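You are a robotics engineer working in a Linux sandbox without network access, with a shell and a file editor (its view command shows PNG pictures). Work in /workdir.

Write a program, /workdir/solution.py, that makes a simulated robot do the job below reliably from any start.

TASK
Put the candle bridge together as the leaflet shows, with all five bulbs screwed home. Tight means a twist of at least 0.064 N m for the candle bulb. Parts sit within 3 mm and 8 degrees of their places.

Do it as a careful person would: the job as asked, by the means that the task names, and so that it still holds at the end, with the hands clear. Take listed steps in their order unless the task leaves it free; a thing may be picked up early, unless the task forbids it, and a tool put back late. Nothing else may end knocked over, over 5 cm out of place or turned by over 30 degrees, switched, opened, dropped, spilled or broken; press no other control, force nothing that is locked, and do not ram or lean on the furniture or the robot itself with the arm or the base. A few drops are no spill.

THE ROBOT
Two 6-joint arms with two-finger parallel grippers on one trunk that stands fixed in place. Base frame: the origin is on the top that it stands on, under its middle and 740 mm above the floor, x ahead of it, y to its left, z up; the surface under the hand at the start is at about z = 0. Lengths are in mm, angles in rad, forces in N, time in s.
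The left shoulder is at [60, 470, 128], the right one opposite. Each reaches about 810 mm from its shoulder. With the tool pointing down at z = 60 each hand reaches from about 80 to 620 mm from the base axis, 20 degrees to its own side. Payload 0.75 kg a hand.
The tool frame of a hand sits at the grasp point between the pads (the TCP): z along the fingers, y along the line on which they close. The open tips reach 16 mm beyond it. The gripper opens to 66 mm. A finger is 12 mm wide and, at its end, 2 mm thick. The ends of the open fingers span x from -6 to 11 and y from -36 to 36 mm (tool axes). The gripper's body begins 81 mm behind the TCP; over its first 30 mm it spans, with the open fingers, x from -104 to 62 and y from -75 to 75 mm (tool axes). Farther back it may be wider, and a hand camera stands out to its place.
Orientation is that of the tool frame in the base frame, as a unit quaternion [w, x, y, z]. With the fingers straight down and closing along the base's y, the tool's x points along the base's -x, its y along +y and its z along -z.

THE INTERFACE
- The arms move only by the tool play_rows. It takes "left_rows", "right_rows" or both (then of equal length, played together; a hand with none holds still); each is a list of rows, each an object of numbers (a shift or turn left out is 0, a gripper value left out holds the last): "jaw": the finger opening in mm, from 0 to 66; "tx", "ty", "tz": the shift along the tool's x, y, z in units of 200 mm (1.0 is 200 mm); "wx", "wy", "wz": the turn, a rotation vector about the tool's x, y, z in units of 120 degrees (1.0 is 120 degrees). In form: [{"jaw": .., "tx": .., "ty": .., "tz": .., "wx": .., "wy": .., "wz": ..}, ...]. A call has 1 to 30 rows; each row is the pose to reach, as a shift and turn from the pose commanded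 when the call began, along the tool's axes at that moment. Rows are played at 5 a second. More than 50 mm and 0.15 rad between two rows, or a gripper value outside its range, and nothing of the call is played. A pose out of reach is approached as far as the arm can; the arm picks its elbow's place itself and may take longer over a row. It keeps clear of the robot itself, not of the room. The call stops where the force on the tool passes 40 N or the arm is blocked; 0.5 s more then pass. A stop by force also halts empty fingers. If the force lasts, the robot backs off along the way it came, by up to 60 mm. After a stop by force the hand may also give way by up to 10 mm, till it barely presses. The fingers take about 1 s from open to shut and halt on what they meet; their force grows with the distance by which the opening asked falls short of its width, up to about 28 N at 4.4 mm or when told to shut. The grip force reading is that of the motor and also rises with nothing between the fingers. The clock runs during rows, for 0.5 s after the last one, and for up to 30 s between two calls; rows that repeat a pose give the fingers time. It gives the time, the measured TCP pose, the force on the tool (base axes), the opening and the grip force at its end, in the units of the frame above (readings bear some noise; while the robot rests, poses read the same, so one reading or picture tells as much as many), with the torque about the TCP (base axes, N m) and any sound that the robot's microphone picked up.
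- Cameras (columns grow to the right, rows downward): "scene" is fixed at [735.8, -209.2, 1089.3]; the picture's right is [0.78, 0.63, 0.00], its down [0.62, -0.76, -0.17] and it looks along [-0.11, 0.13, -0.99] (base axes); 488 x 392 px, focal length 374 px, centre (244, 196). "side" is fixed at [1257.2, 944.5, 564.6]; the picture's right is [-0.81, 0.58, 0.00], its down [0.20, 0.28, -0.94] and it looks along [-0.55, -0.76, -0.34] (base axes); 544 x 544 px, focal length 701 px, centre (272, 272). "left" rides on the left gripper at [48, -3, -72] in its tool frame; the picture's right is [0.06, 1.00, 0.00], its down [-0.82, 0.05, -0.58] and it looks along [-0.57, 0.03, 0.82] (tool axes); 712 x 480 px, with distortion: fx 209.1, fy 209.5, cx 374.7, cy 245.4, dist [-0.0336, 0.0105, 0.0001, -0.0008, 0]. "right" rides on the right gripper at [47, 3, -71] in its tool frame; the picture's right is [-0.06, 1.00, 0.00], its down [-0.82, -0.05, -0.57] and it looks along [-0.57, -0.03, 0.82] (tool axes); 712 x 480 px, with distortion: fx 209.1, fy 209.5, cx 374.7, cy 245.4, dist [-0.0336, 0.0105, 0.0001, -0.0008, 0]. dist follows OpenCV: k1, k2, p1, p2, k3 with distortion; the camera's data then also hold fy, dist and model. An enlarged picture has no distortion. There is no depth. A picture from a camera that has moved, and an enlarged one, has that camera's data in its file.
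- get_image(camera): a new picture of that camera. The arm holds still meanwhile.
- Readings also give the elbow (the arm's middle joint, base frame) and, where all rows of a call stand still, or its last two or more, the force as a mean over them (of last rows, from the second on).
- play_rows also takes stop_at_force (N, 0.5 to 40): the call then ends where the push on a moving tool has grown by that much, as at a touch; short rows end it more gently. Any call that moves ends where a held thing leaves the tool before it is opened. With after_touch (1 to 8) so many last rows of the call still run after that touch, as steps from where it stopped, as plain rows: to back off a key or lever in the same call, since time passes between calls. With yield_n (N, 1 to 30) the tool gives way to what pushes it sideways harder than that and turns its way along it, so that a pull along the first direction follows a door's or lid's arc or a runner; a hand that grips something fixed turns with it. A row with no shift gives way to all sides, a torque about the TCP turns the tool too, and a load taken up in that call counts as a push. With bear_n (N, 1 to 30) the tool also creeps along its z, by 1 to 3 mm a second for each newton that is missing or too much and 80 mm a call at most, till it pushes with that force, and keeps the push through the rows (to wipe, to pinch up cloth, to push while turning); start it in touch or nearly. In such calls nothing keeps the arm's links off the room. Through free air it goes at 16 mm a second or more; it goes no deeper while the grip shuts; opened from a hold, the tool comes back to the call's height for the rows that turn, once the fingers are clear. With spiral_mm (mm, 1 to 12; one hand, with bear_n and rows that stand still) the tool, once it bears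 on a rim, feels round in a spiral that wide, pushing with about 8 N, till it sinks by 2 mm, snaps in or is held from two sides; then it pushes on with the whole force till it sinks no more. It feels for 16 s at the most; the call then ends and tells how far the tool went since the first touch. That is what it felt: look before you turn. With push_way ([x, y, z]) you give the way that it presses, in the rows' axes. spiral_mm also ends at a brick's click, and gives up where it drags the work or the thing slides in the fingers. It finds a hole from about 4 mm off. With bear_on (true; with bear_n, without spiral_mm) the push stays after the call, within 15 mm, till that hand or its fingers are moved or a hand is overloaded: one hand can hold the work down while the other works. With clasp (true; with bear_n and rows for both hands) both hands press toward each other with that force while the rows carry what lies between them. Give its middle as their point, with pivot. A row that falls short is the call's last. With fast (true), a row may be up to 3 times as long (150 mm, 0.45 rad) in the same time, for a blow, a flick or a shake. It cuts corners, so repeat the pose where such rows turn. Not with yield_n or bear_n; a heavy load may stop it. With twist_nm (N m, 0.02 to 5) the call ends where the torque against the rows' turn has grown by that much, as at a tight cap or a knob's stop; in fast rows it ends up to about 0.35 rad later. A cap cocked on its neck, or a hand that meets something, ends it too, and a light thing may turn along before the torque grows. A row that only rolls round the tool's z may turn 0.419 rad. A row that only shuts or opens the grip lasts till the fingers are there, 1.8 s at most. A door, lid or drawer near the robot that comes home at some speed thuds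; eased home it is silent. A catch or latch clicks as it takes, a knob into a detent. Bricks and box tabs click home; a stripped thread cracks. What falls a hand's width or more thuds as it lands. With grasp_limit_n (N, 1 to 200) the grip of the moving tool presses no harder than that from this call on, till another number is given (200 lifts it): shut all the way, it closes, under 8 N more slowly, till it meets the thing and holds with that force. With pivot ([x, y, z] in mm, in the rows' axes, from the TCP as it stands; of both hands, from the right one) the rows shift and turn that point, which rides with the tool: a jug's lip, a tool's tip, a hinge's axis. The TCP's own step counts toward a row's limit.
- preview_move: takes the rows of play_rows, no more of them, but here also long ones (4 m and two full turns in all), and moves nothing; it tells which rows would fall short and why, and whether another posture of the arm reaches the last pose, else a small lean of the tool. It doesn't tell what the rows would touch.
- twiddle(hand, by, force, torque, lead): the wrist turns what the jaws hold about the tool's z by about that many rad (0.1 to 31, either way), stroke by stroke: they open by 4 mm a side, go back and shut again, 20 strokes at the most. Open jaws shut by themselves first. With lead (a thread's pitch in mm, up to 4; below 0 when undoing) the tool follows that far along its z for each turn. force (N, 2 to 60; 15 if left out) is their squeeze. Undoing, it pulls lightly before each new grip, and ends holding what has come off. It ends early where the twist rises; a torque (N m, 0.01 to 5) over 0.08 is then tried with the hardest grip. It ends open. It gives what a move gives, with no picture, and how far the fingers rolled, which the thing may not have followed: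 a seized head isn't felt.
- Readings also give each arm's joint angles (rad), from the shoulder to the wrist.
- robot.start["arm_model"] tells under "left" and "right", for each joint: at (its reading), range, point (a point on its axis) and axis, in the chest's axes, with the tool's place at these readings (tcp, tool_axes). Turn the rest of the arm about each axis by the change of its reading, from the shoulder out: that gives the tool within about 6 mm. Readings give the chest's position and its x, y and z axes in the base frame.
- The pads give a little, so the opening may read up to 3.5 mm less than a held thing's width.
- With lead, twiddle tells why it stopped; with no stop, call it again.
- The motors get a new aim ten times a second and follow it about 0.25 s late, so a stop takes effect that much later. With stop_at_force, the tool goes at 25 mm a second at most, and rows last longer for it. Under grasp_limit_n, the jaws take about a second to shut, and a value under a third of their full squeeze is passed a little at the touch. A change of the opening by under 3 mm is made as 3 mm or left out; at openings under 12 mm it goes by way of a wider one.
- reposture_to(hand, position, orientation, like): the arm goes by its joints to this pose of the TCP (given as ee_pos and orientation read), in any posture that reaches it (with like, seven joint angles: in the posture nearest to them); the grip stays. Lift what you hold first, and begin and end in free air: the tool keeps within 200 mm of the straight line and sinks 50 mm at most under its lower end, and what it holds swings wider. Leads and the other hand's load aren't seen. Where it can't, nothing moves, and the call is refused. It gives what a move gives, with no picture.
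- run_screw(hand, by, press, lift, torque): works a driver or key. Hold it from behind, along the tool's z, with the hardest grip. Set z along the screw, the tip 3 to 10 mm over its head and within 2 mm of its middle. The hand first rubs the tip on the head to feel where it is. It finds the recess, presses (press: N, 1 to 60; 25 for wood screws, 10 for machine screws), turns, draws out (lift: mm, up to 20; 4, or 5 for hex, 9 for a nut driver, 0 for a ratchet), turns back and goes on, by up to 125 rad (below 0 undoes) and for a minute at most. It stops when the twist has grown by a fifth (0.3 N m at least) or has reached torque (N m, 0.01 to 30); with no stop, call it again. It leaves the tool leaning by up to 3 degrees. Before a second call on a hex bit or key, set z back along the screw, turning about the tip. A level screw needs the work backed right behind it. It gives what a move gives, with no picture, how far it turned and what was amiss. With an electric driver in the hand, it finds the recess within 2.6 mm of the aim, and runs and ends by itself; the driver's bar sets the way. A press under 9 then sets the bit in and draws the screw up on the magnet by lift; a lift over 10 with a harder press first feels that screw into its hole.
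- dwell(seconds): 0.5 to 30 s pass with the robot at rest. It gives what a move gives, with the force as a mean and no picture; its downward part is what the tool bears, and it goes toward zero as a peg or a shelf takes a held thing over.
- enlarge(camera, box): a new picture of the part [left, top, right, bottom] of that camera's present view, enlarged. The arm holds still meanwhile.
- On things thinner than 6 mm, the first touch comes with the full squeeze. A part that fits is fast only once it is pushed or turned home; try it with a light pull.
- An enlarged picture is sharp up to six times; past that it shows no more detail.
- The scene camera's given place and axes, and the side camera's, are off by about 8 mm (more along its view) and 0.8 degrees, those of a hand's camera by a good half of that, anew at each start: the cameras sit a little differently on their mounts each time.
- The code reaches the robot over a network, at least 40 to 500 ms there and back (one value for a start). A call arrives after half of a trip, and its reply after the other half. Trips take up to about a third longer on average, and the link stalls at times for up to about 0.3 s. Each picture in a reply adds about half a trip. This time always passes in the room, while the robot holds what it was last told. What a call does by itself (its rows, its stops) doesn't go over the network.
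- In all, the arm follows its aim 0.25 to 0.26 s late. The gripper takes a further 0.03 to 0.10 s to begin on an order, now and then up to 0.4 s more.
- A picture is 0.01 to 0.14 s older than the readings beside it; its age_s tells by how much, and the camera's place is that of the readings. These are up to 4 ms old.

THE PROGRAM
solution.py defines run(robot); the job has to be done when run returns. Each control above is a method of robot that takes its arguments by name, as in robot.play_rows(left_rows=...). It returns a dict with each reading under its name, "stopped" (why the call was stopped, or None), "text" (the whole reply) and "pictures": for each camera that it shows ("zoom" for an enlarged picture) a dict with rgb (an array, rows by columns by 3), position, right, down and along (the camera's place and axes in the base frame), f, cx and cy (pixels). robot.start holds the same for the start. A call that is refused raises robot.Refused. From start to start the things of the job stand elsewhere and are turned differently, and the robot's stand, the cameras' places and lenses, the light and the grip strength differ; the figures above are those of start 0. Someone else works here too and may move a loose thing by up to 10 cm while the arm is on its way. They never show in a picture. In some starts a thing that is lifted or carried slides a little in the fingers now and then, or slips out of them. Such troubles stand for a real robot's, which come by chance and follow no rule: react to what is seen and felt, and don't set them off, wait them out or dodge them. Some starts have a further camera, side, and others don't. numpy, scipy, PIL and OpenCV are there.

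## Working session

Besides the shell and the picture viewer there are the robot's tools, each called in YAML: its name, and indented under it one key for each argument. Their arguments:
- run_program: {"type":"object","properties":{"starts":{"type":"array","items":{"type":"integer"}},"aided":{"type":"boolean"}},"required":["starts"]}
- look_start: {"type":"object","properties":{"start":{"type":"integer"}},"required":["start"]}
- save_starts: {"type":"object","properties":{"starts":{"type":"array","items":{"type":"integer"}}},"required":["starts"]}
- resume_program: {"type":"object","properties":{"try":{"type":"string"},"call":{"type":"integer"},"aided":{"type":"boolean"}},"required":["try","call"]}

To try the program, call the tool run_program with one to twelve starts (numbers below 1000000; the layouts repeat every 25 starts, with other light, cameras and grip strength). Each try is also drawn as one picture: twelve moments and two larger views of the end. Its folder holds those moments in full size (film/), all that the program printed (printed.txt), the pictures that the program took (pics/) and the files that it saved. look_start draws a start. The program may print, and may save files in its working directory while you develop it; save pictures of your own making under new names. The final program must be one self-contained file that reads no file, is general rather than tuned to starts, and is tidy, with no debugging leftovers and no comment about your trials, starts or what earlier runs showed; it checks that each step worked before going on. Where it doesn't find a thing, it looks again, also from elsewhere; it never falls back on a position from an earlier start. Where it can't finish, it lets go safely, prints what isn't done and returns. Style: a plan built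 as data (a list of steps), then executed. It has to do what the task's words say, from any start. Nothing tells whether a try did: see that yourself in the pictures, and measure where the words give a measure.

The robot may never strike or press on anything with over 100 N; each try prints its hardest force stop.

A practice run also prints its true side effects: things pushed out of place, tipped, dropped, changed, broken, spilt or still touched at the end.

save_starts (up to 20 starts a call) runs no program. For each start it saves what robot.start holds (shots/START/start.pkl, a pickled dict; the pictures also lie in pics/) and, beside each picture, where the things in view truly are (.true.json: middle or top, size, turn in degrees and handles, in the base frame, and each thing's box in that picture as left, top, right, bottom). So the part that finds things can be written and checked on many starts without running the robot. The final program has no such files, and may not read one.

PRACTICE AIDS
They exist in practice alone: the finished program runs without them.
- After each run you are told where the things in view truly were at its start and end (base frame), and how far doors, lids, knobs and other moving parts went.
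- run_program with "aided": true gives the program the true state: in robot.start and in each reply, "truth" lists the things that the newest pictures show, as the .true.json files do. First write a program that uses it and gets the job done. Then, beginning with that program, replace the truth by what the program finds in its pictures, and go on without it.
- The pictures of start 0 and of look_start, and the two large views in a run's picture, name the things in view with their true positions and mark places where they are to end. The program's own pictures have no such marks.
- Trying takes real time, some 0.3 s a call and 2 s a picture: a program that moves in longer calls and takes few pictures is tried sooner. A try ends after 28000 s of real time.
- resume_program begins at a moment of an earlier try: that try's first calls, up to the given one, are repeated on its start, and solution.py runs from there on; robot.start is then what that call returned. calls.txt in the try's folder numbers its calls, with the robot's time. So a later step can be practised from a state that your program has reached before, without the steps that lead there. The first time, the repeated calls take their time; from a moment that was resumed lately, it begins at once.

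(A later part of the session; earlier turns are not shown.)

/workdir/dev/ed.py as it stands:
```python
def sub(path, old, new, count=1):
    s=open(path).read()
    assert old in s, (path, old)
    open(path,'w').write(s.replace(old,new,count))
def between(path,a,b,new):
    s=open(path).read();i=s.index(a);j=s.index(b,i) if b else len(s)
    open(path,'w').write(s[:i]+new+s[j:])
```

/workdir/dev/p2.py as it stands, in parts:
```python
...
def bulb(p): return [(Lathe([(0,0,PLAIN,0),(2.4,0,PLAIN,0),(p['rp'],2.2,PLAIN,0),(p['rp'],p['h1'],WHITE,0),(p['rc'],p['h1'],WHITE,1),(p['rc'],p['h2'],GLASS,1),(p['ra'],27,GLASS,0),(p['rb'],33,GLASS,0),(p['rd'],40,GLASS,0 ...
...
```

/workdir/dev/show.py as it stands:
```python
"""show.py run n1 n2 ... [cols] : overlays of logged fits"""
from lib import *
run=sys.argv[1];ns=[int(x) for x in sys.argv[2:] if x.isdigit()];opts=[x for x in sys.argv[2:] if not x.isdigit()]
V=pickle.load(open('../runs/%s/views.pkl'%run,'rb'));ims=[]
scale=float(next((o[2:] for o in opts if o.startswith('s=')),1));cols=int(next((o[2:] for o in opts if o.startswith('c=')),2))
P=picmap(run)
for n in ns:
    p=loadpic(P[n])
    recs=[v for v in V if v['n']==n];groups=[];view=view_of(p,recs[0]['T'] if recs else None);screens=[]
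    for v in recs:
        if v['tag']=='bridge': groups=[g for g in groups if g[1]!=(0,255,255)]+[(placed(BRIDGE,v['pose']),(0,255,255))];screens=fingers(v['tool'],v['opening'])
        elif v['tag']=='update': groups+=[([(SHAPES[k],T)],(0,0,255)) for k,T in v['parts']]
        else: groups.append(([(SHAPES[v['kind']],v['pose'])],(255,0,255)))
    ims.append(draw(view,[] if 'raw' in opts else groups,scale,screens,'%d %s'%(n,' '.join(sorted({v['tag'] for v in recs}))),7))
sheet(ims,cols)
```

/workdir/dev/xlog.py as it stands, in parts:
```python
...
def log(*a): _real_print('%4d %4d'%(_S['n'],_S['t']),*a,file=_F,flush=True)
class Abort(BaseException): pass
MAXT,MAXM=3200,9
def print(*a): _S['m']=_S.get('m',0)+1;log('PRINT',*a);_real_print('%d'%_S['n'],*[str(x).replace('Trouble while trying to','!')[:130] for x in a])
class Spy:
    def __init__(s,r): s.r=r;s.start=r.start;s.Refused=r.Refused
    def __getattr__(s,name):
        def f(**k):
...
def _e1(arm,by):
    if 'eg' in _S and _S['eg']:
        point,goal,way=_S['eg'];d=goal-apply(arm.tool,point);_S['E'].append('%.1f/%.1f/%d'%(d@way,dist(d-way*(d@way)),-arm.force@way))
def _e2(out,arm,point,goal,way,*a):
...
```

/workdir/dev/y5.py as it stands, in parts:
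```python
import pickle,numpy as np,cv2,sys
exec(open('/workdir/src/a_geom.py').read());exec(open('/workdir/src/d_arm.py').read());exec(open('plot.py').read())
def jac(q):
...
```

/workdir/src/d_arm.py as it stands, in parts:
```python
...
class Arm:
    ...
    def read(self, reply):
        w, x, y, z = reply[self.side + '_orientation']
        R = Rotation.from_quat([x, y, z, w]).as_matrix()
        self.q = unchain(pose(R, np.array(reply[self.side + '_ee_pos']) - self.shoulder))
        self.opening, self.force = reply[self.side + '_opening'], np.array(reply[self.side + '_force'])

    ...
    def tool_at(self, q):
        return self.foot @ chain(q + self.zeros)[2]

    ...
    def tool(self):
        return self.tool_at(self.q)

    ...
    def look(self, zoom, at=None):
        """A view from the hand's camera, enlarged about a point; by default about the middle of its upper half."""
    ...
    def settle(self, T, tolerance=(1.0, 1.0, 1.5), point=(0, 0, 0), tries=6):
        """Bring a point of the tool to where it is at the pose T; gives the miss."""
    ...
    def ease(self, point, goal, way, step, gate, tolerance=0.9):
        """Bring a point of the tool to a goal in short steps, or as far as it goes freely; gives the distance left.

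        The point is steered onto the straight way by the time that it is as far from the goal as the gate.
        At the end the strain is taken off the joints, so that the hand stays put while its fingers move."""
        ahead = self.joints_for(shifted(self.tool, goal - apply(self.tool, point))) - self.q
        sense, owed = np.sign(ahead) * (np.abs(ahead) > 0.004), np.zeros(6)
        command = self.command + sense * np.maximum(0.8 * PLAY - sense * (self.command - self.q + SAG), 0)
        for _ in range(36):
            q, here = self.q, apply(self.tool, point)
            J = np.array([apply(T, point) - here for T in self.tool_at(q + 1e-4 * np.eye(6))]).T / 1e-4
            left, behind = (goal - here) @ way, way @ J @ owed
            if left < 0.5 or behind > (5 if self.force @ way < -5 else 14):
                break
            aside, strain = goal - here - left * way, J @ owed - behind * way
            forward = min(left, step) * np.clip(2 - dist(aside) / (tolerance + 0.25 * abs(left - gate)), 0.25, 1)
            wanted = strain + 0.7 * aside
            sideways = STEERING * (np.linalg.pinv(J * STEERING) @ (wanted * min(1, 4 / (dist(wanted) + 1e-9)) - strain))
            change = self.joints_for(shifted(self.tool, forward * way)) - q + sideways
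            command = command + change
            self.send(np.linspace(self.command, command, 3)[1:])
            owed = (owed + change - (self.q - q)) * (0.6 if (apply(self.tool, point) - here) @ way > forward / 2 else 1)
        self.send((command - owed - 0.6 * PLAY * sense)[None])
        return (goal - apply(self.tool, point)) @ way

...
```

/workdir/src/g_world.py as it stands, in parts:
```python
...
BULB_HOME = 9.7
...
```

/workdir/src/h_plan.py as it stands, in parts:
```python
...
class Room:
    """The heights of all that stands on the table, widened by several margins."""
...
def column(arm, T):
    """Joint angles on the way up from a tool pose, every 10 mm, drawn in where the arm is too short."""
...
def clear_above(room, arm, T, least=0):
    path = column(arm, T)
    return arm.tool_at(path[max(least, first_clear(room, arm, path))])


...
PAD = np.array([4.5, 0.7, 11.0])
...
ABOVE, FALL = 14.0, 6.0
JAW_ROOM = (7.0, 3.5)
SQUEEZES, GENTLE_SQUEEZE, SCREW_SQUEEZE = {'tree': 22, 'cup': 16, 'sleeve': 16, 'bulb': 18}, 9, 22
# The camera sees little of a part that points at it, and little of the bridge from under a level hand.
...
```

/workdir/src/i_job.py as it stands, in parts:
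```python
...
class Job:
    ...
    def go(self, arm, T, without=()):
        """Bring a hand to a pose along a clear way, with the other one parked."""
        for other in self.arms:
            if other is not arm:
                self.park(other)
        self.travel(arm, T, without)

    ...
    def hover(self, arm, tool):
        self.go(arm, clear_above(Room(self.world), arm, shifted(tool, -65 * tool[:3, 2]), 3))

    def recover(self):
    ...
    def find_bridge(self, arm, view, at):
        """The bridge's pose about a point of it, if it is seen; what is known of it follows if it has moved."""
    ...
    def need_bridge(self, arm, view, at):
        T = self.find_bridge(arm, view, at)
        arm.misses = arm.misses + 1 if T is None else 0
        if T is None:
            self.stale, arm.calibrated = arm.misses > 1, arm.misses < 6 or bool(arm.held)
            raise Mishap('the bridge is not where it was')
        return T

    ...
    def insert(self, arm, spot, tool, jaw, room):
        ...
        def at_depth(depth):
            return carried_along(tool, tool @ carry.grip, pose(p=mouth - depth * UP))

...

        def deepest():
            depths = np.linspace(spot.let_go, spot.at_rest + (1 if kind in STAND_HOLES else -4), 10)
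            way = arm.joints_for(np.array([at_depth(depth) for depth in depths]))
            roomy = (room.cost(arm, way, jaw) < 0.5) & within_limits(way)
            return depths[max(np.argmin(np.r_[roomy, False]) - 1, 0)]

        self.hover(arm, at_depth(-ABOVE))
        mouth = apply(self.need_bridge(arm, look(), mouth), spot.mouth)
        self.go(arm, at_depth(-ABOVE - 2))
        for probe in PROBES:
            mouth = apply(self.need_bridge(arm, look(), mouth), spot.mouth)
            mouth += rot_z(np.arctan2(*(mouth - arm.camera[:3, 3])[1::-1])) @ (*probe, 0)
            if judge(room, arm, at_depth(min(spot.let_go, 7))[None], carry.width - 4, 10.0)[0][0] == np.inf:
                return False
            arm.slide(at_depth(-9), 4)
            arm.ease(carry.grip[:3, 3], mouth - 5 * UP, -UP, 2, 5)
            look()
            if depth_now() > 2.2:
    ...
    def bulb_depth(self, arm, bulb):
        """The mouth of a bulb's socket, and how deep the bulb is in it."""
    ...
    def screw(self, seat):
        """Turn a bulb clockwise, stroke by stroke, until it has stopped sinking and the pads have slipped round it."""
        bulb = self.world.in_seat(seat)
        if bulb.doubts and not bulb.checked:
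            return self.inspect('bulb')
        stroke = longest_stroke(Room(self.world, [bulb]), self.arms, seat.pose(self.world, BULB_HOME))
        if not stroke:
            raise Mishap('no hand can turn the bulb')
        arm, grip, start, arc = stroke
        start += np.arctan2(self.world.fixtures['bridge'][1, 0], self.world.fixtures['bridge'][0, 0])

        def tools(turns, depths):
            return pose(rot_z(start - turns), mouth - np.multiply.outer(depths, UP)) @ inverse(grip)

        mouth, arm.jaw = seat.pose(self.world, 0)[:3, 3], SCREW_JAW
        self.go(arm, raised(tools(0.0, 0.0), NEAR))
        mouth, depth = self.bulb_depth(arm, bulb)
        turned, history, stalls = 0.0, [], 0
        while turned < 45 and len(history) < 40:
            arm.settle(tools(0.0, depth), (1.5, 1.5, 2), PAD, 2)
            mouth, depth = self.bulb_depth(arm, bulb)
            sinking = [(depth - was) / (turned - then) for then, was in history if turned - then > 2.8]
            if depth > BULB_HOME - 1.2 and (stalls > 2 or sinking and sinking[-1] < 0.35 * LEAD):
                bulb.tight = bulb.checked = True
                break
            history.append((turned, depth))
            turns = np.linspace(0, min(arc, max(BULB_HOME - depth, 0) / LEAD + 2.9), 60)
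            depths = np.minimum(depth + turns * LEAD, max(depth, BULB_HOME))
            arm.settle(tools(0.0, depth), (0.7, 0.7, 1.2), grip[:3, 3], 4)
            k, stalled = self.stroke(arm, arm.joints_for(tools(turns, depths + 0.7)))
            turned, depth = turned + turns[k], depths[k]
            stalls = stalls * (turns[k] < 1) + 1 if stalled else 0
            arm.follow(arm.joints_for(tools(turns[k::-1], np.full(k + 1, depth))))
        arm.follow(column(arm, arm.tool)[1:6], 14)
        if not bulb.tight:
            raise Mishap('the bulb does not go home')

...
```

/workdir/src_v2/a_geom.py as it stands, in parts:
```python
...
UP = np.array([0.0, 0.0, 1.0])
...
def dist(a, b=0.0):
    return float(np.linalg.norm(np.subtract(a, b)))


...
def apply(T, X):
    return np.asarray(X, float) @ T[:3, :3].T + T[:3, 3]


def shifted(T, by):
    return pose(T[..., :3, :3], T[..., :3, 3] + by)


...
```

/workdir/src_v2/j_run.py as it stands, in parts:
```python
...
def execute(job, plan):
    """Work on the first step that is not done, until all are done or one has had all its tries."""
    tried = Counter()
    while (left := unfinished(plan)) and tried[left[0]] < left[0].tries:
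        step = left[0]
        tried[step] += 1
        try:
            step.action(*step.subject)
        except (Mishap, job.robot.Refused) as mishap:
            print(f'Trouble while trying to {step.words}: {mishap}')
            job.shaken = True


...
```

run_program:
  starts: [1,2,4,5,6,7]

```text
start 1: the program ran to its end; ended at 1227 s after 596 calls; force stops 0; side effects: none; picture: runs/030_start1/film.png
truly, at the start (base frame, mm): candle bridge middle [460.0, -14.0, 79.0], turned 87.0 degrees; drip cup middle [630.0, -425.0, 13.0], turned 22.0 degrees; candle sleeve middle [392.0, -465.0, 10.0], turned 2.0 degrees; drip cup middle [577.0, -319.0, 18.0], turned 169.0 degrees; candle sleeve middle [579.0, -375.0, 42.0], turned 90.0 degrees; drip cup middle [515.0, -300.0, 18.0], turned 90.0 degrees; candle sleeve middle [492.0, -393.0, 42.0], turned -121.0 degrees; drip cup middle [455.0, -277.0, 18.0], turned 110.0 degrees; candle sleeve middle [451.0, -375.0, 42.0], turned 90.0 degrees; drip cup middle [318.0, -244.0, 6.0], turned 104.0 degrees; candle sleeve middle [369.0, -354.0, 42.0], turned -163.0 degrees; wooden tree middle [583.0, 209.0, 24.0], turned 26.0 degrees; wooden tree middle [518.0, 246.0, 24.0], turned 65.0 degrees; wooden tree middle [483.0, 290.0, 32.0], turned 90.0 degrees; wooden tree middle [419.0, 290.0, 32.0], turned 90.0 degrees; candle bulb middle [591.0, 406.0, 28.0], turned -166.0 degrees
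truly, at the end (base frame, mm): candle bridge middle [456.0, -17.0, 79.0], turned 87.0 degrees; drip cup middle [630.0, -425.0, 13.0], turned 22.0 degrees; candle sleeve middle [392.0, -465.0, 10.0], turned 2.0 degrees; drip cup middle [577.0, -319.0, 18.0], turned 169.0 degrees; candle sleeve middle [579.0, -375.0, 42.0], turned 90.0 degrees; drip cup middle [515.0, -300.0, 18.0], turned 90.0 degrees; candle sleeve middle [492.0, -393.0, 42.0], turned -121.0 degrees; drip cup middle [455.0, -277.0, 18.0], turned 110.0 degrees; candle sleeve middle [451.0, -375.0, 42.0], turned 90.0 degrees; drip cup middle [318.0, -244.0, 6.0], turned 104.0 degrees; candle sleeve middle [369.0, -354.0, 42.0], turned -163.0 degrees; wooden tree middle [583.0, 209.0, 24.0], turned 26.0 degrees; wooden tree middle [518.0, 246.0, 24.0], turned 65.0 degrees; wooden tree middle [483.0, 290.0, 32.0], turned 90.0 degrees; wooden tree middle [419.0, 290.0, 32.0], turned 90.0 degrees; candle bulb middle [446.0, 149.0, 127.0], turned 58.0 degrees
596 END cpu33 seated [0, 0, 0, 5] checked 5 tight 5

start 2: the program ran to its end; ended at 1500 s after 645 calls; force stops 0; side effects: none; picture: runs/030_start2/film.png
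truly, at the start (base frame, mm): candle bridge middle [464.0, -81.0, 79.0], turned 91.0 degrees; drip cup middle [664.0, -350.0, 15.0], turned 67.0 degrees; candle sleeve middle [433.0, -504.0, 42.0], turned -160.0 degrees; drip cup middle [567.0, -415.0, 18.0], turned 111.0 degrees; candle sleeve middle [579.0, -475.0, 42.0], turned 90.0 degrees; drip cup middle [523.0, -357.0, 18.0], turned 85.0 degrees; candle sleeve middle [539.0, -493.0, 42.0], turned -126.0 degrees; drip cup middle [451.0, -400.0, 18.0], turned 90.0 degrees; candle sleeve middle [421.0, -455.0, 42.0], turned -113.0 degrees; drip cup middle [343.0, -333.0, 6.0], turned -168.0 degrees; candle sleeve middle [331.0, -465.0, 30.0], turned -100.0 degrees; wooden tree middle [611.0, 190.0, 32.0], turned 90.0 degrees; wooden tree middle [601.0, 115.0, 24.0], turned -70.0 degrees; wooden tree middle [483.0, 190.0, 32.0], turned 90.0 degrees; wooden tree middle [419.0, 190.0, 32.0], turned 90.0 degrees; candle bulb middle [482.0, 334.0, 9.0], turned 161.0 degrees
truly, at the end (base frame, mm): candle bridge middle [461.0, -84.0, 79.0], turned 91.0 degrees; drip cup middle [664.0, -350.0, 15.0], turned 67.0 degrees; candle sleeve middle [433.0, -504.0, 42.0], turned -160.0 degrees; drip cup middle [567.0, -415.0, 18.0], turned 111.0 degrees; candle sleeve middle [579.0, -475.0, 42.0], turned 90.0 degrees; drip cup middle [523.0, -357.0, 18.0], turned 85.0 degrees; candle sleeve middle [539.0, -493.0, 42.0], turned -126.0 degrees; drip cup middle [451.0, -400.0, 18.0], turned 90.0 degrees; candle sleeve middle [421.0, -455.0, 42.0], turned -113.0 degrees; drip cup middle [343.0, -333.0, 6.0], turned -168.0 degrees; candle sleeve middle [331.0, -465.0, 30.0], turned -100.0 degrees; wooden tree middle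 [610.0, 190.0, 32.0], turned 90.0 degrees; wooden tree middle [601.0, 115.0, 24.0], turned -70.0 degrees; wooden tree middle [482.0, 190.0, 32.0], turned 90.0 degrees; wooden tree middle [418.0, 190.0, 32.0], turned 90.0 degrees; candle bulb middle [443.0, -167.0, 151.0], turned 86.0 degrees
645 END cpu36 seated [0, 0, 0, 5] checked 5 tight 5

start 4: the program ran to its end; ended at 1431 s after 599 calls; force stops 0; side effects: none; picture: runs/030_start4/film.png
truly, at the start (base frame, mm): candle bridge middle [432.0, -86.0, 79.0], turned 90.0 degrees; drip cup middle [690.0, -463.0, 12.0], turned -83.0 degrees; candle sleeve middle [636.0, -411.0, 42.0], turned -91.0 degrees; drip cup middle [579.0, -400.0, 18.0], turned 90.0 degrees; candle sleeve middle [574.0, -332.0, 30.0], turned -177.0 degrees; drip cup middle [523.0, -359.0, 18.0], turned 160.0 degrees; candle sleeve middle [539.0, -493.0, 42.0], turned 174.0 degrees; drip cup middle [451.0, -400.0, 18.0], turned 90.0 degrees; candle sleeve middle [453.0, -327.0, 23.0], turned 158.0 degrees; drip cup middle [313.0, -396.0, 6.0], turned -120.0 degrees; candle sleeve middle [365.0, -324.0, 10.0], turned 5.0 degrees; wooden tree middle [605.0, 203.0, 32.0], turned 88.0 degrees; wooden tree middle [565.0, 111.0, 24.0], turned -93.0 degrees; wooden tree middle [541.0, 144.0, 24.0], turned -6.0 degrees; wooden tree middle [413.0, 208.0, 32.0], turned 88.0 degrees; candle bulb middle [628.0, 112.0, 9.0], turned -4.0 degrees
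truly, at the end (base frame, mm): candle bridge middle [424.0, -85.0, 79.0], turned 91.0 degrees; drip cup middle [691.0, -463.0, 12.0], turned -83.0 degrees; candle sleeve middle [636.0, -411.0, 42.0], turned -91.0 degrees; drip cup middle [579.0, -400.0, 18.0], turned 90.0 degrees; candle sleeve middle [574.0, -332.0, 30.0], turned -177.0 degrees; drip cup middle [523.0, -359.0, 18.0], turned 160.0 degrees; candle sleeve middle [539.0, -493.0, 42.0], turned 174.0 degrees; drip cup middle [451.0, -400.0, 18.0], turned 90.0 degrees; candle sleeve middle [452.0, -327.0, 22.0], turned 163.0 degrees; drip cup middle [313.0, -396.0, 6.0], turned -120.0 degrees; candle sleeve middle [365.0, -324.0, 10.0], turned 5.0 degrees; wooden tree middle [604.0, 204.0, 32.0], turned 89.0 degrees; wooden tree middle [565.0, 111.0, 24.0], turned -93.0 degrees; wooden tree middle [541.0, 144.0, 24.0], turned -6.0 degrees; wooden tree middle [412.0, 209.0, 32.0], turned 89.0 degrees; candle bulb middle [401.0, 79.0, 127.0], turned -13.0 degrees
599 END cpu42 seated [0, 0, 0, 5] checked 5 tight 5

start 5: the program ran to its end; ended at 747 s after 448 calls; force stops 0; side effects: bulb is still touched; picture: runs/030_start5/film.png
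truly, at the start (base frame, mm): candle bridge middle [451.0, 3.0, 79.0], turned 88.0 degrees; drip cup middle [603.0, -487.0, 6.0], turned -101.0 degrees; candle sleeve middle [493.0, -457.0, 10.0], turned 1.0 degrees; drip cup middle [579.0, -300.0, 18.0], turned 90.0 degrees; candle sleeve middle [577.0, -238.0, 30.0], turned 108.0 degrees; drip cup middle [515.0, -300.0, 18.0], turned 90.0 degrees; candle sleeve middle [431.0, -321.0, 42.0], turned -152.0 degrees; drip cup middle [459.0, -258.0, 18.0], turned -65.0 degrees; candle sleeve middle [530.0, -347.0, 42.0], turned -12.0 degrees; drip cup middle [307.0, -246.0, 6.0], turned -142.0 degrees; candle sleeve middle [369.0, -373.0, 42.0], turned -155.0 degrees; wooden tree middle [611.0, 290.0, 32.0], turned 90.0 degrees; wooden tree middle [501.0, 235.0, 17.0], turned -68.0 degrees; wooden tree middle [539.0, 240.0, 24.0], turned -160.0 degrees; wooden tree middle [419.0, 290.0, 32.0], turned 90.0 degrees; candle bulb middle [561.0, 406.0, 28.0], turned 123.0 degrees
truly, at the end (base frame, mm): candle bridge middle [449.0, 4.0, 79.0], turned 90.0 degrees; drip cup middle [603.0, -487.0, 6.0], turned -101.0 degrees; candle sleeve middle [493.0, -457.0, 10.0], turned 1.0 degrees; drip cup middle [579.0, -300.0, 18.0], turned 90.0 degrees; candle sleeve middle [577.0, -238.0, 30.0], turned 108.0 degrees; drip cup middle [515.0, -300.0, 18.0], turned 90.0 degrees; candle sleeve middle [431.0, -321.0, 42.0], turned -152.0 degrees; drip cup middle [459.0, -258.0, 18.0], turned -65.0 degrees; candle sleeve middle [530.0, -347.0, 42.0], turned -12.0 degrees; drip cup middle [307.0, -246.0, 6.0], turned -142.0 degrees; candle sleeve middle [369.0, -373.0, 42.0], turned -155.0 degrees; wooden tree middle [611.0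, 290.0, 32.0], turned 90.0 degrees; wooden tree middle [496.0, 236.0, 17.0], turned -65.0 degrees; wooden tree middle [539.0, 240.0, 24.0], turned -160.0 degrees; wooden tree middle [419.0, 290.0, 32.0], turned 90.0 degrees; candle bulb middle [374.0, 21.0, 435.0], turned 133.0 degrees
198 ! put a bulb in place 2: the bridge is not where it was
201 ! put a bulb in place 2: the bridge is not where it was
221 ! put a bulb in place 2: the bridge is not where it was
269 ! put a bulb in place 2: the bridge is not where it was
289 ! put a bulb in place 2: the bridge is not where it was
309 ! put a bulb in place 2: the bridge is not where it was
358 ! put a bulb in place 2: the bridge is not where it was
378 ! put a bulb in place 2: the bridge is not where it was
398 ! put a bulb in place 2: the bridge is not where it was
448 ! put a bulb in place 2: the bridge is not where it was
448 <run_path>.Abort
448 END cpu61 seated [0, 0, 0, 1] checked 1 tight 1

start 6: the program ran to its end; ended at 1138 s after 575 calls; force stops 0; side effects: none; picture: runs/030_start6/film.png
truly, at the start (base frame, mm): candle bridge middle [460.0, 0.0, 79.0], turned 90.0 degrees; drip cup middle [688.0, -309.0, 12.0], turned 176.0 degrees; candle sleeve middle [591.0, -462.0, 10.0], turned 174.0 degrees; drip cup middle [578.0, -263.0, 18.0], turned 73.0 degrees; candle sleeve middle [579.0, -375.0, 42.0], turned 90.0 degrees; drip cup middle [515.0, -300.0, 18.0], turned 90.0 degrees; candle sleeve middle [488.0, -376.0, 42.0], turned -68.0 degrees; drip cup middle [451.0, -300.0, 18.0], turned 90.0 degrees; candle sleeve middle [493.0, -229.0, 27.0], turned 118.0 degrees; drip cup middle [340.0, -318.0, 12.0], turned 28.0 degrees; candle sleeve middle [302.0, -257.0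, 30.0], turned 175.0 degrees; wooden tree middle [596.0, 217.0, 24.0], turned -118.0 degrees; wooden tree middle [547.0, 290.0, 32.0], turned 90.0 degrees; wooden tree middle [483.0, 290.0, 32.0], turned 90.0 degrees; wooden tree middle [427.0, 245.0, 24.0], turned -84.0 degrees; candle bulb middle [645.0, 408.0, 28.0], turned 3.0 degrees
truly, at the end (base frame, mm): candle bridge middle [461.0, -2.0, 79.0], turned 90.0 degrees; drip cup middle [689.0, -309.0, 12.0], turned 176.0 degrees; candle sleeve middle [591.0, -462.0, 10.0], turned 174.0 degrees; drip cup middle [578.0, -263.0, 18.0], turned 73.0 degrees; candle sleeve middle [579.0, -375.0, 42.0], turned 90.0 degrees; drip cup middle [515.0, -300.0, 18.0], turned 90.0 degrees; candle sleeve middle [488.0, -376.0, 42.0], turned -68.0 degrees; drip cup middle [451.0, -300.0, 18.0], turned 90.0 degrees; candle sleeve middle [494.0, -230.0, 28.0], turned 117.0 degrees; drip cup middle [339.0, -318.0, 12.0], turned 27.0 degrees; candle sleeve middle [302.0, -257.0, 30.0], turned 175.0 degrees; wooden tree middle [596.0, 217.0, 24.0], turned -118.0 degrees; wooden tree middle [546.0, 290.0, 32.0], turned 90.0 degrees; wooden tree middle [482.0, 290.0, 32.0], turned 90.0 degrees; wooden tree middle [427.0, 245.0, 24.0], turned -84.0 degrees; candle bulb middle [441.0, 80.0, 151.0], turned 28.0 degrees
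575 END cpu31 seated [0, 0, 0, 5] checked 5 tight 5

start 7: the program ran to its end; ended at 1237 s after 696 calls; force stops 1, the hardest at 40 N; side effects: none; picture: runs/030_start7/film.png
truly, at the start (base frame, mm): candle bridge middle [457.0, -106.0, 79.0], turned 92.0 degrees; drip cup middle [673.0, -417.0, 18.0], turned 8.0 degrees; candle sleeve middle [635.0, -500.0, 42.0], turned -73.0 degrees; drip cup middle [575.0, -359.0, 18.0], turned -158.0 degrees; candle sleeve middle [579.0, -475.0, 42.0], turned 90.0 degrees; drip cup middle [515.0, -400.0, 18.0], turned 90.0 degrees; candle sleeve middle [405.0, -490.0, 42.0], turned 55.0 degrees; drip cup middle [461.0, -383.0, 18.0], turned 179.0 degrees; candle sleeve middle [443.0, -448.0, 42.0], turned 39.0 degrees; drip cup middle [316.0, -376.0, 6.0], turned -68.0 degrees; candle sleeve middle [335.0, -470.0, 30.0], turned -78.0 degrees; wooden tree middle [599.0, 124.0, 24.0], turned 113.0 degrees; wooden tree middle [547.0, 209.0, 32.0], turned 89.0 degrees; wooden tree middle [546.0, 106.0, 24.0], turned 139.0 degrees; wooden tree middle [419.0, 211.0, 32.0], turned 89.0 degrees; candle bulb middle [682.0, 164.0, 28.0], turned -132.0 degrees
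truly, at the end (base frame, mm): candle bridge middle [455.0, -108.0, 79.0], turned 93.0 degrees; drip cup middle [673.0, -417.0, 18.0], turned 8.0 degrees; candle sleeve middle [635.0, -500.0, 42.0], turned -73.0 degrees; drip cup middle [575.0, -359.0, 18.0], turned -158.0 degrees; candle sleeve middle [579.0, -475.0, 42.0], turned 90.0 degrees; drip cup middle [515.0, -400.0, 18.0], turned 90.0 degrees; candle sleeve middle [405.0, -490.0, 42.0], turned 55.0 degrees; drip cup middle [461.0, -383.0, 18.0], turned 179.0 degrees; candle sleeve middle [443.0, -448.0, 42.0], turned 39.0 degrees; drip cup middle [316.0, -376.0, 6.0], turned -68.0 degrees; candle sleeve middle [335.0, -470.0, 30.0], turned -78.0 degrees; wooden tree middle [599.0, 124.0, 24.0], turned 113.0 degrees; wooden tree middle [547.0, 209.0, 32.0], turned 89.0 degrees; wooden tree middle [546.0, 106.0, 24.0], turned 139.0 degrees; wooden tree middle [419.0, 211.0, 32.0], turned 89.0 degrees; candle bulb middle [430.0, -27.0, 151.0], turned -145.0 degrees
421 ! put a bulb in place 4: the left arm was stopped: stopped in row 1 (left hand): the force on the tool passed its limit at 40 N (t
696 END cpu39 seated [0, 0, 0, 5] checked 5 tight 5
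```

```bash
cd /workdir; for r in 1 2 4 6 7; do echo == $r; grep -E "stroke|depth [0-9-]|turned|REPLY" runs/030_start$r/log.txt | sed 's/  */ /g' | awk '/stroke/{printf "\n%s %s %s a%s:", $1,$4,$5,$9} $3=="depth"{printf " %.1f",$4} $3=="turned"{printf " [%.1f%s]",$4,($7=="True")?"!":""} /left the tool/{printf "L"}' ; echo; done | cut -c1-330
```

```text
== 1

85 right h18/0 a328: 5.7 4.9 [5.7] 6.4 [5.7] 8.2 [5.7] 9.9 [1.8!] 10.5 [0.3!] 10.4 [0.1!] 10.5
199 right h18/0 a328: 4.8 4.9 [5.7] 6.5 [5.7] 8.2 [5.7] 9.8 [1.9!] 10.3 [0.2!] 10.4 [2.9] 10.5
308 right h19/45 a136: 4.8 4.8 [2.4] 5.4 [2.4] 6.2 [2.4] 6.7 [2.4] 7.8 [2.4] 8.3 [2.4] 8.5 [2.4] 8.7
408 left h19/15 a180: 3.8 4.2 [3.1] 4.8 [3.1] 5.5 [3.1] 6.4 [3.1] 7.9 [3.1] 8.5 [3.1] 9.6 [0.2!] 9.5 [0.3!] 9.5 [1.0!] 9.7
536 left h18/0 a328: 2.9 4.1 [5.7] 6.0 [5.7] 8.0 [5.7] 9.7 [2.1!] 10.3 [2.9] 10.3
== 2

120 right h18/0 a328: 5.4 4.8 [5.7] 6.3 [5.7] 7.7 [5.7] 9.4 [3.9] 9.8 [0.0!] 10.0 [0.6!] 10.0 [0.2!] 9.9
225 right h18/0 a328: 5.3 4.9 [5.7] 6.3 [5.7] 8.0 [5.7] 9.7 [1.9!] 10.3 [0.4!] 10.4 [0.2!] 10.4
336 right h18/0 a328: 5.0 5.0 [5.7] 6.1 [5.7] 7.6 [5.7] 9.3 [2.9!] 10.2 [1.0!] 10.3 [2.9] 10.2
433 left h19/45 a112: 4.5 4.9 [1.9] 5.3 [1.9] 5.9 [1.9] 6.5 [1.9] 7.0 [1.9] 7.7 [1.9] 8.2 [1.9] 8.7 [1.9] 9.0 [1.9] 10.1 [0.5!] 10.3 [0.2!] 10.2 [0.2!] 10.3
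576 left h18/0 a328: 3.5 3.9 [5.7] 5.1 [5.7] 6.9 [5.7] 8.7 [4.6!] 9.8 [0.4!] 10.1 [0.4!] 10.1
== 4

110 right h18/0 a328: 4.5 4.6 [5.7] 6.2 [5.7] 7.7 [5.7] 9.5 [2.3!] 10.2 [0.1!] 10.2 [0.8!] 10.1
189 right h18/0 a328: 3.9 4.7 [5.7] 6.4 [5.7] 7.9 [5.7] 9.7 [1.3!] 10.0 [0.5!] 10.2 [0.1!] 10.1
278 right h18/0 a328: 4.0 4.7 [5.7] 6.3 [5.7] 8.1 [5.7] 9.7 [1.7!] 10.1 [0.1!] 10.3 [0.1!] 10.3
377 left h19/25 a132: 4.2 4.4 [2.3] 5.0 [2.3] 5.6 [2.3] 6.2 [2.3] 6.8 [2.3] 7.3 [2.3] 8.2 [2.3] 8.9 [2.3] 9.6 [2.3] 9.6 [2.3!] 9.6
537 left h18/0 a328: 3.5 4.1 [5.7] 6.2 [5.7] 7.9 [5.7] 9.2 [2.0!] 10.3 [0.0!] 10.1 [0.1!] 10.3
== 6

79 right h18/0 a328: 4.6 4.5 [5.7] 6.5 [5.7] 8.1 [5.7] 10.0 [1.8!] 10.3 [0.1!] 10.4 [0.2!] 10.4
177 right h18/0 a328: 4.0 4.6 [5.7] 6.4 [5.7] 8.0 [5.7] 10.0 [1.5!] 10.3 [0.4!] 10.3 [0.4!] 10.2
289 right h19/45 a124: 4.9 4.6 [2.2] 5.2 [2.2] 5.9 [2.2] 6.3 [2.2] 7.0 [2.2] 7.8 [2.2] 8.3 [2.2] 8.6 [2.2] 8.6
408 left h18/0 a328: 4.0 4.9 [5.7] 5.9 [5.7] 7.7 [5.7] 9.4 [1.9!] 9.9 [0.1!] 10.0 [0.1!] 10.1
512 left h18/0 a328: 3.6 3.1 [5.7] 4.5 [5.7] 6.5 [5.7] 9.0 [1.6!] 9.7 [0.1!] 9.7 [0.1!] 9.3
== 7

113 right h18/0 a328: 5.5 4.3 [5.7] 6.0 [5.7] 7.8 [5.7] 9.3 [1.8!] 9.8 [0.2!] 9.8 [0.1!] 9.9
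206 right h18/0 a332: 5.8 4.7 [5.8] 6.2 [5.8] 7.8 [5.8] 9.6 [1.7!] 10.2 [0.3!] 10.3 [0.3!] 10.2
304 right h18/0 a328: 4.8 4.7 [5.7] 6.4 [5.7] 7.9 [5.7] 9.6 [1.7!] 10.2 [0.1!] 10.1 [0.7!] 10.1
487 left h19/45 a119: 4.4 4.8 [2.1] 5.4 [2.1] 6.1 [2.1] 6.6 [2.1] 7.3 [2.1] 7.8 [2.1] 8.6 [2.1] 8.7 [2.1] 9.1 [1.9!] 9.9 [0.0!] 10.2 [0.1!] 10.2
614 left h18/0 a328: 3.7 4.2 [5.7] 4.6 [5.7] 6.8 [5.7] 8.1 [5.7] 9.8 [0.1!] 9.9 [1.0!] 10.0 [0.4!] 9.9
```

```bash
cd /workdir; W=150 dev/L 030_start5 176 201 | tail -32; grep -h REPLY runs/030_start6/log.txt | head -2; W=250 dev/L 030_start7 408 423
```

```text
 176 370 REPLY stopped in row 6 (right hand): the torque grew by the amount asked; the commanded pose is now the measured one []
 176 370 before opening Tq [0.01, 0.07, -0.17] F [1.9, 2.2, 0.2]
 177 371 grip 32 32.5 Tq [0.05, -0.01, -0.07] F [-0.1, -0.5, -0.7]
 177 371 turned 0.44 of 2.90 True off [ 1.8 -0.9 0.9]
 179 374 settle [-0.8 0.9 -0.9] calls 1
 180 374 bridge n415 f0.78 l0.67 [-0.1 -0.2 -0.1] [ 0.1 0.1 -0. ]
 180 374 bulb_depth bulb n110 f0.76 l0.69 [-0. -0. -0.] 1.2
 180 374 depth 10.31 [ 422.1 -173.2 108.7]
 181 377 TAKE left bulb [551.6 395.4 28. ] tilt0 h23/55 jaw32 > bridge[-20 -82] 3.5 cpu18
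 185 393 update [('bulb', [551, 397, 28], 0, 0.52), ('bulb', [570, 350, 37], 0, 0.42)]
 185 393 pinpoint bulb n78 f0.82 l0.75 [ 0.2 -0.7 -0.4] 0.9 [552. 396.5 27.7] tilt0
 187 396 pinpoint bulb n158 f0.79 l0.75 [-0.1 -1.3 -0.5] 0.5 [551.8 395.9 27.6] tilt0
 193 404 ease 16.6/0.7/1 10.6/1.1/1 4.7/1.1/2 -1.6/0.8/1 -1.3/0.6/0 miss [-0.6 0.1 -1.3] F [-1.9, -1.1, 0.5]
 194 406 grip 0 16.8 Tq [-0.03, 0.04, -0.01] F [1.6, 0.2, 1.0]
 196 408 check_grip bulb n129 f0.74 l0.53 [-1.2 -0. -0.2] 0.7
 196 408 INSERT bulb bridge[-20 -82] h22/54 jaw32 q [-0.8 0.7 1. -0.8 0.9 1.2]
 198 415 check_grip bulb n72 f0.78 l0.67 [-0. 0.3 -0.2] 0.4
 198 415 bridge n0 f0.00 l0.00 [ 0. -0. 0.] [0. 0. 0.]
 198 415 bridge n0 f0.00 l0.00 [ 0. -0. 0.] [0. 0. 0.]
 198 415 PRINT Trouble while trying to put a bulb in place 2: the bridge is not where it was
 199 416 grip 0 16.6 Tq [0.08, 0.02, 0.02] F [7.3, -6.6, 6.4]
 199 416 INSERT bulb bridge[-20 -82] h22/54 jaw32 q [-0.8 0.7 1. -0.8 0.9 1.2]
 201 418 check_grip bulb n72 f0.80 l0.68 [ 0. 0.1 -0.3] 0.2
 201 418 bridge n0 f0.00 l0.00 [ 0. -0. 0.] [0. 0. 0.]
 201 418 bridge n0 f0.00 l0.00 [ 0. -0. 0.] [0. 0. 0.]
 201 418 PRINT Trouble while trying to put a bulb in place 2: the bridge is not where it was
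 124  270 REPLY stopped in row 17 (right hand): the torque grew by the amount asked; the commanded pose is now the measured on []
 131  280 REPLY stopped in row 3 (right hand): the torque grew by the amount asked; the commanded pose is now the measured one []
 410 762 check_grip bulb n66 f0.75 l0.72 [ 0.2 -0.3 -0.1] 2.6
 410 762 bridge n806 f0.81 l0.74 [-0.3 -0.1 0.4] [ 0.1 0. -0.1]
 421 773 REPLY stopped in row 1 (left hand): the force on the tool passed its limit at 40 N (the readings are from after the []
 421 773 PRINT Trouble while trying to put a bulb in place 4: the left arm was stopped: stopped in row 1 (left hand): the force on the tool passed its limit at 40 N (the readings are from after the stop); the commanded pose is now the measured one
 422 774 grip 0 16.8 Tq [0.07, 0.09, 0.02] F [1.6, -2.1, 1.0]
 422 774 INSERT bulb bridge[-20 82] h18/46 jaw32 q [-0.9 0.5 1.4 0.1 0.5 0. ]
```

```bash
cd /workdir; W=200 dev/L 030_start7 400 446 | grep -v "check_grip\|update"; sed -n '410,422p' runs/030_start7/calls.txt | cut -c1-100 | tr '\n' ';'; cd dev; python3 show.py 030_start5 198 s=0.6; cp ../m.png /tmp/a.png; python3 show.py 030_start7 410 424 s=0.6; python3 -c "
import cv2,numpy as np
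a=cv2.imread('/tmp/a.png');b=cv2.imread('/workdir/m.png');cv2.imwrite('/workdir/m.png',np.hstack([a[:,:427],b]))"
```

```text
 405 758 ease 16.2/2.3/2 13.8/0.5/2 11.6/0.4/1 10.3/1.3/2 7.9/0.5/2 6.3/0.5/2 4.1/0.4/3 4.0/0.4/5 3.6/0.6/7 3.4/1.0/7 3.2/0.7/3 miss [ 0.1 -0.7 3.2] F [-3.2, 2.2, 3.8]
 410 762 bridge n806 f0.81 l0.74 [-0.3 -0.1 0.4] [ 0.1 0. -0.1]
 421 773 REPLY stopped in row 1 (left hand): the force on the tool passed its limit at 40 N (the readings are from after the []
 421 773 PRINT Trouble while trying to put a bulb in place 4: the left arm was stopped: stopped in row 1 (left hand): the force on the tool passed its limit at 40 N (the readings are from after the st
 422 774 grip 0 16.8 Tq [0.07, 0.09, 0.02] F [1.6, -2.1, 1.0]
 422 774 INSERT bulb bridge[-20 82] h18/46 jaw32 q [-0.9 0.5 1.4 0.1 0.5 0. ]
 424 777 bridge n657 f0.79 l0.67 [ 0.7 -1.2 -0.1] [ 0. 0.1 -0.1]
 426 779 bridge n809 f0.81 l0.72 [ 0.4 -0.7 0.3] [ 0.1 0. -0. ]
 436 789 ease 11.3/0.5/1 8.8/0.5/2 6.8/0.4/2 5.0/0.4/2 4.5/0.7/4 4.3/1.1/6 3.8/1.4/7 3.2/1.2/8 2.6/1.0/4 miss [-0.4 -0.9 2.6] F [0.5, 0.5, 4.3]
 441 793 bridge n784 f0.81 l0.70 [ 0.4 -1. 0.2] [ 0.1 0. -0.1]
410 762.5 s enlarge;411 764.1 s play_rows;412 765.1 s play_rows;413 766.1 s play_rows;414 767.0 s play_rows;415 768.0 s play_rows;416 769.0 s play_rows;417 770.0 s play_rows;418 770.9 s play_rows;419 771.9 s play_rows;420 772.9 s play_rows;421 773.8 s play_rows;422 774.6 s play_rows;
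```

View /workdir/m.png

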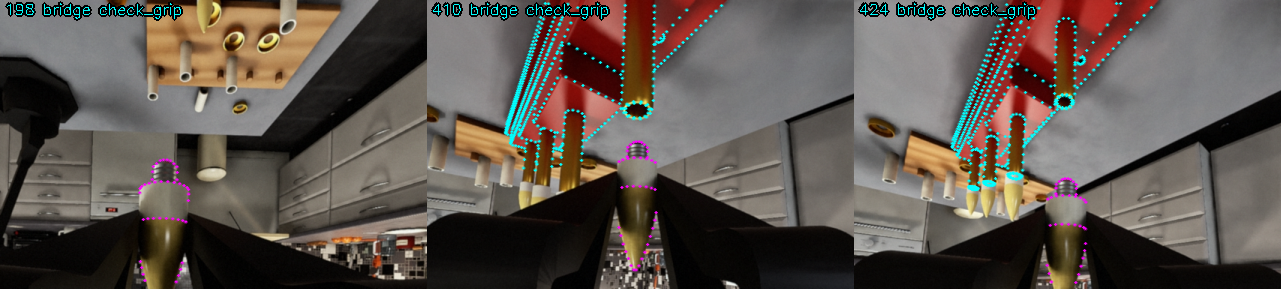

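```bash
cd /workdir; cat > /tmp/e3.py <<'EOF'
exec(open('/workdir/dev/ed.py').read())
D='/workdir/src/d_arm.py';I='/workdir/src/i_job.py';H='/workdir/src/h_plan.py';G='/workdir/src/g_world.py';J='/workdir/src/j_run.py';X='/workdir/dev/xlog.py'
sub(I,"""        self.go(arm, clear_above(Room(self.world), arm, shifted(tool, -65 * tool[:3, 2]), 3))
""","""        back = clear_above(Room(self.world), arm, shifted(tool, -65 * tool[:3, 2]), 3)
        self.go(arm, back if back[2, 3] < tool[2, 3] + 150 else arm.tool_at(column(arm, tool)[8]))
""")
sub(I,"""        mouth = apply(self.need_bridge(arm, look(), mouth), spot.mouth)
        self.go(arm, at_depth(-ABOVE - 2))
""","""        look()
        mouth = apply(self.need_bridge(arm, arm.look(1.3, mouth - 30 * UP), mouth), spot.mouth)
        self.go(arm, at_depth(-ABOVE - 2))
""")
sub(I,"""        look()
        mouth = apply(self.need_bridge(arm, arm.look(1.3, mouth - 30 * UP), mouth), spot.mouth)
""","""        bridge = self.find_bridge(arm, look(), mouth)
        mouth = apply(self.need_bridge(arm, arm.look(1.2, mouth), mouth) if bridge is None else bridge, spot.mouth)
""")
between(I,"        turned, history, stalls = 0.0, [], 0","            turns = np.linspace",'''        turned, history, stalled, stalls = 0.0, [], False, 0
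        while turned < 50 and len(history) < 40:
            arm.settle(tools(0.0, depth), (1.5, 1.5, 2), PAD, 2)
            mouth, depth = self.bulb_depth(arm, bulb)
            history.append((turned, depth))
            if depth > BULB_HOME - 1.2:
                stalls += stalled
                if stalls >= 2 or any(turned - then > 8 and depth - was < 0.6 for then, was in history):
                    bulb.tight = bulb.checked = True
                    break
''')
sub(I,"            stalls = stalls * (turns[k] < 1) + 1 if stalled else 0\n","")
sub(I,"Turn a bulb clockwise, stroke by stroke, until it has stopped sinking and the pads have slipped round it.","Turn a bulb clockwise, stroke by stroke, until it is seen to be down and twice resists, or the pads slip on it.")
sub(H,"GENTLE_SQUEEZE, SCREW_SQUEEZE = {'tree': 22, 'cup': 16, 'sleeve': 16, 'bulb': 18}, 9, 22","GENTLE_SQUEEZE, SCREW_SQUEEZE = {'tree': 22, 'cup': 16, 'sleeve': 16, 'bulb': 18}, 9, 25")
sub(D,"""        for _ in range(36):
            q, here""","""        free = np.inf
        for count in range(36):
            q, here""")
sub(D,"""            left, behind = (goal - here) @ way, way @ J @ owed
            if left < 0.5 or behind > (5 if self.force @ way < -5 else 14):
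                break
""","""            left, behind, push = (goal - here) @ way, way @ J @ owed, -self.force @ way
            free = min(free, max(push, 2)) if count else free
            if left < 0.5 or push > free + 9 or behind > (5 if push > free + 3 else 14):
                break
""")
sub(J,"except (Mishap, job.robot.Refused) as mishap:","except (Mishap, job.robot.Refused, ArithmeticError, LookupError, ValueError, cv2.error) as mishap:")
sub(X,"def print(*a): _S['m']=_S.get('m',0)+1;","def print(*a):\n    if _S.get('eg'): log('    ease cut',' '.join(_S['E']));_S['eg']=None\n    if sys.exc_info()[0] and not issubclass(sys.exc_info()[0],Mishap): log(traceback.format_exc())\n    _S['m']=_S.get('m',0)+1;")
sub(X,"_S['E'].append('%.1f/%.1f/%d'%(d@way,dist(d-way*(d@way)),-arm.force@way))","_S['E'].append('%.1f/%.1f/%d/%d'%(d@way,dist(d-way*(d@way)),-arm.force@way,dist(arm.force-way*(arm.force@way))))")
sub(X,"MAXT,MAXM=3200,9","MAXT,MAXM=3100,10")
EOF
python3 /tmp/e3.py; cd dev; python3 build.py xlog.py; cd ..; python3 -c "import solution"
```

```text
2453 lines
```

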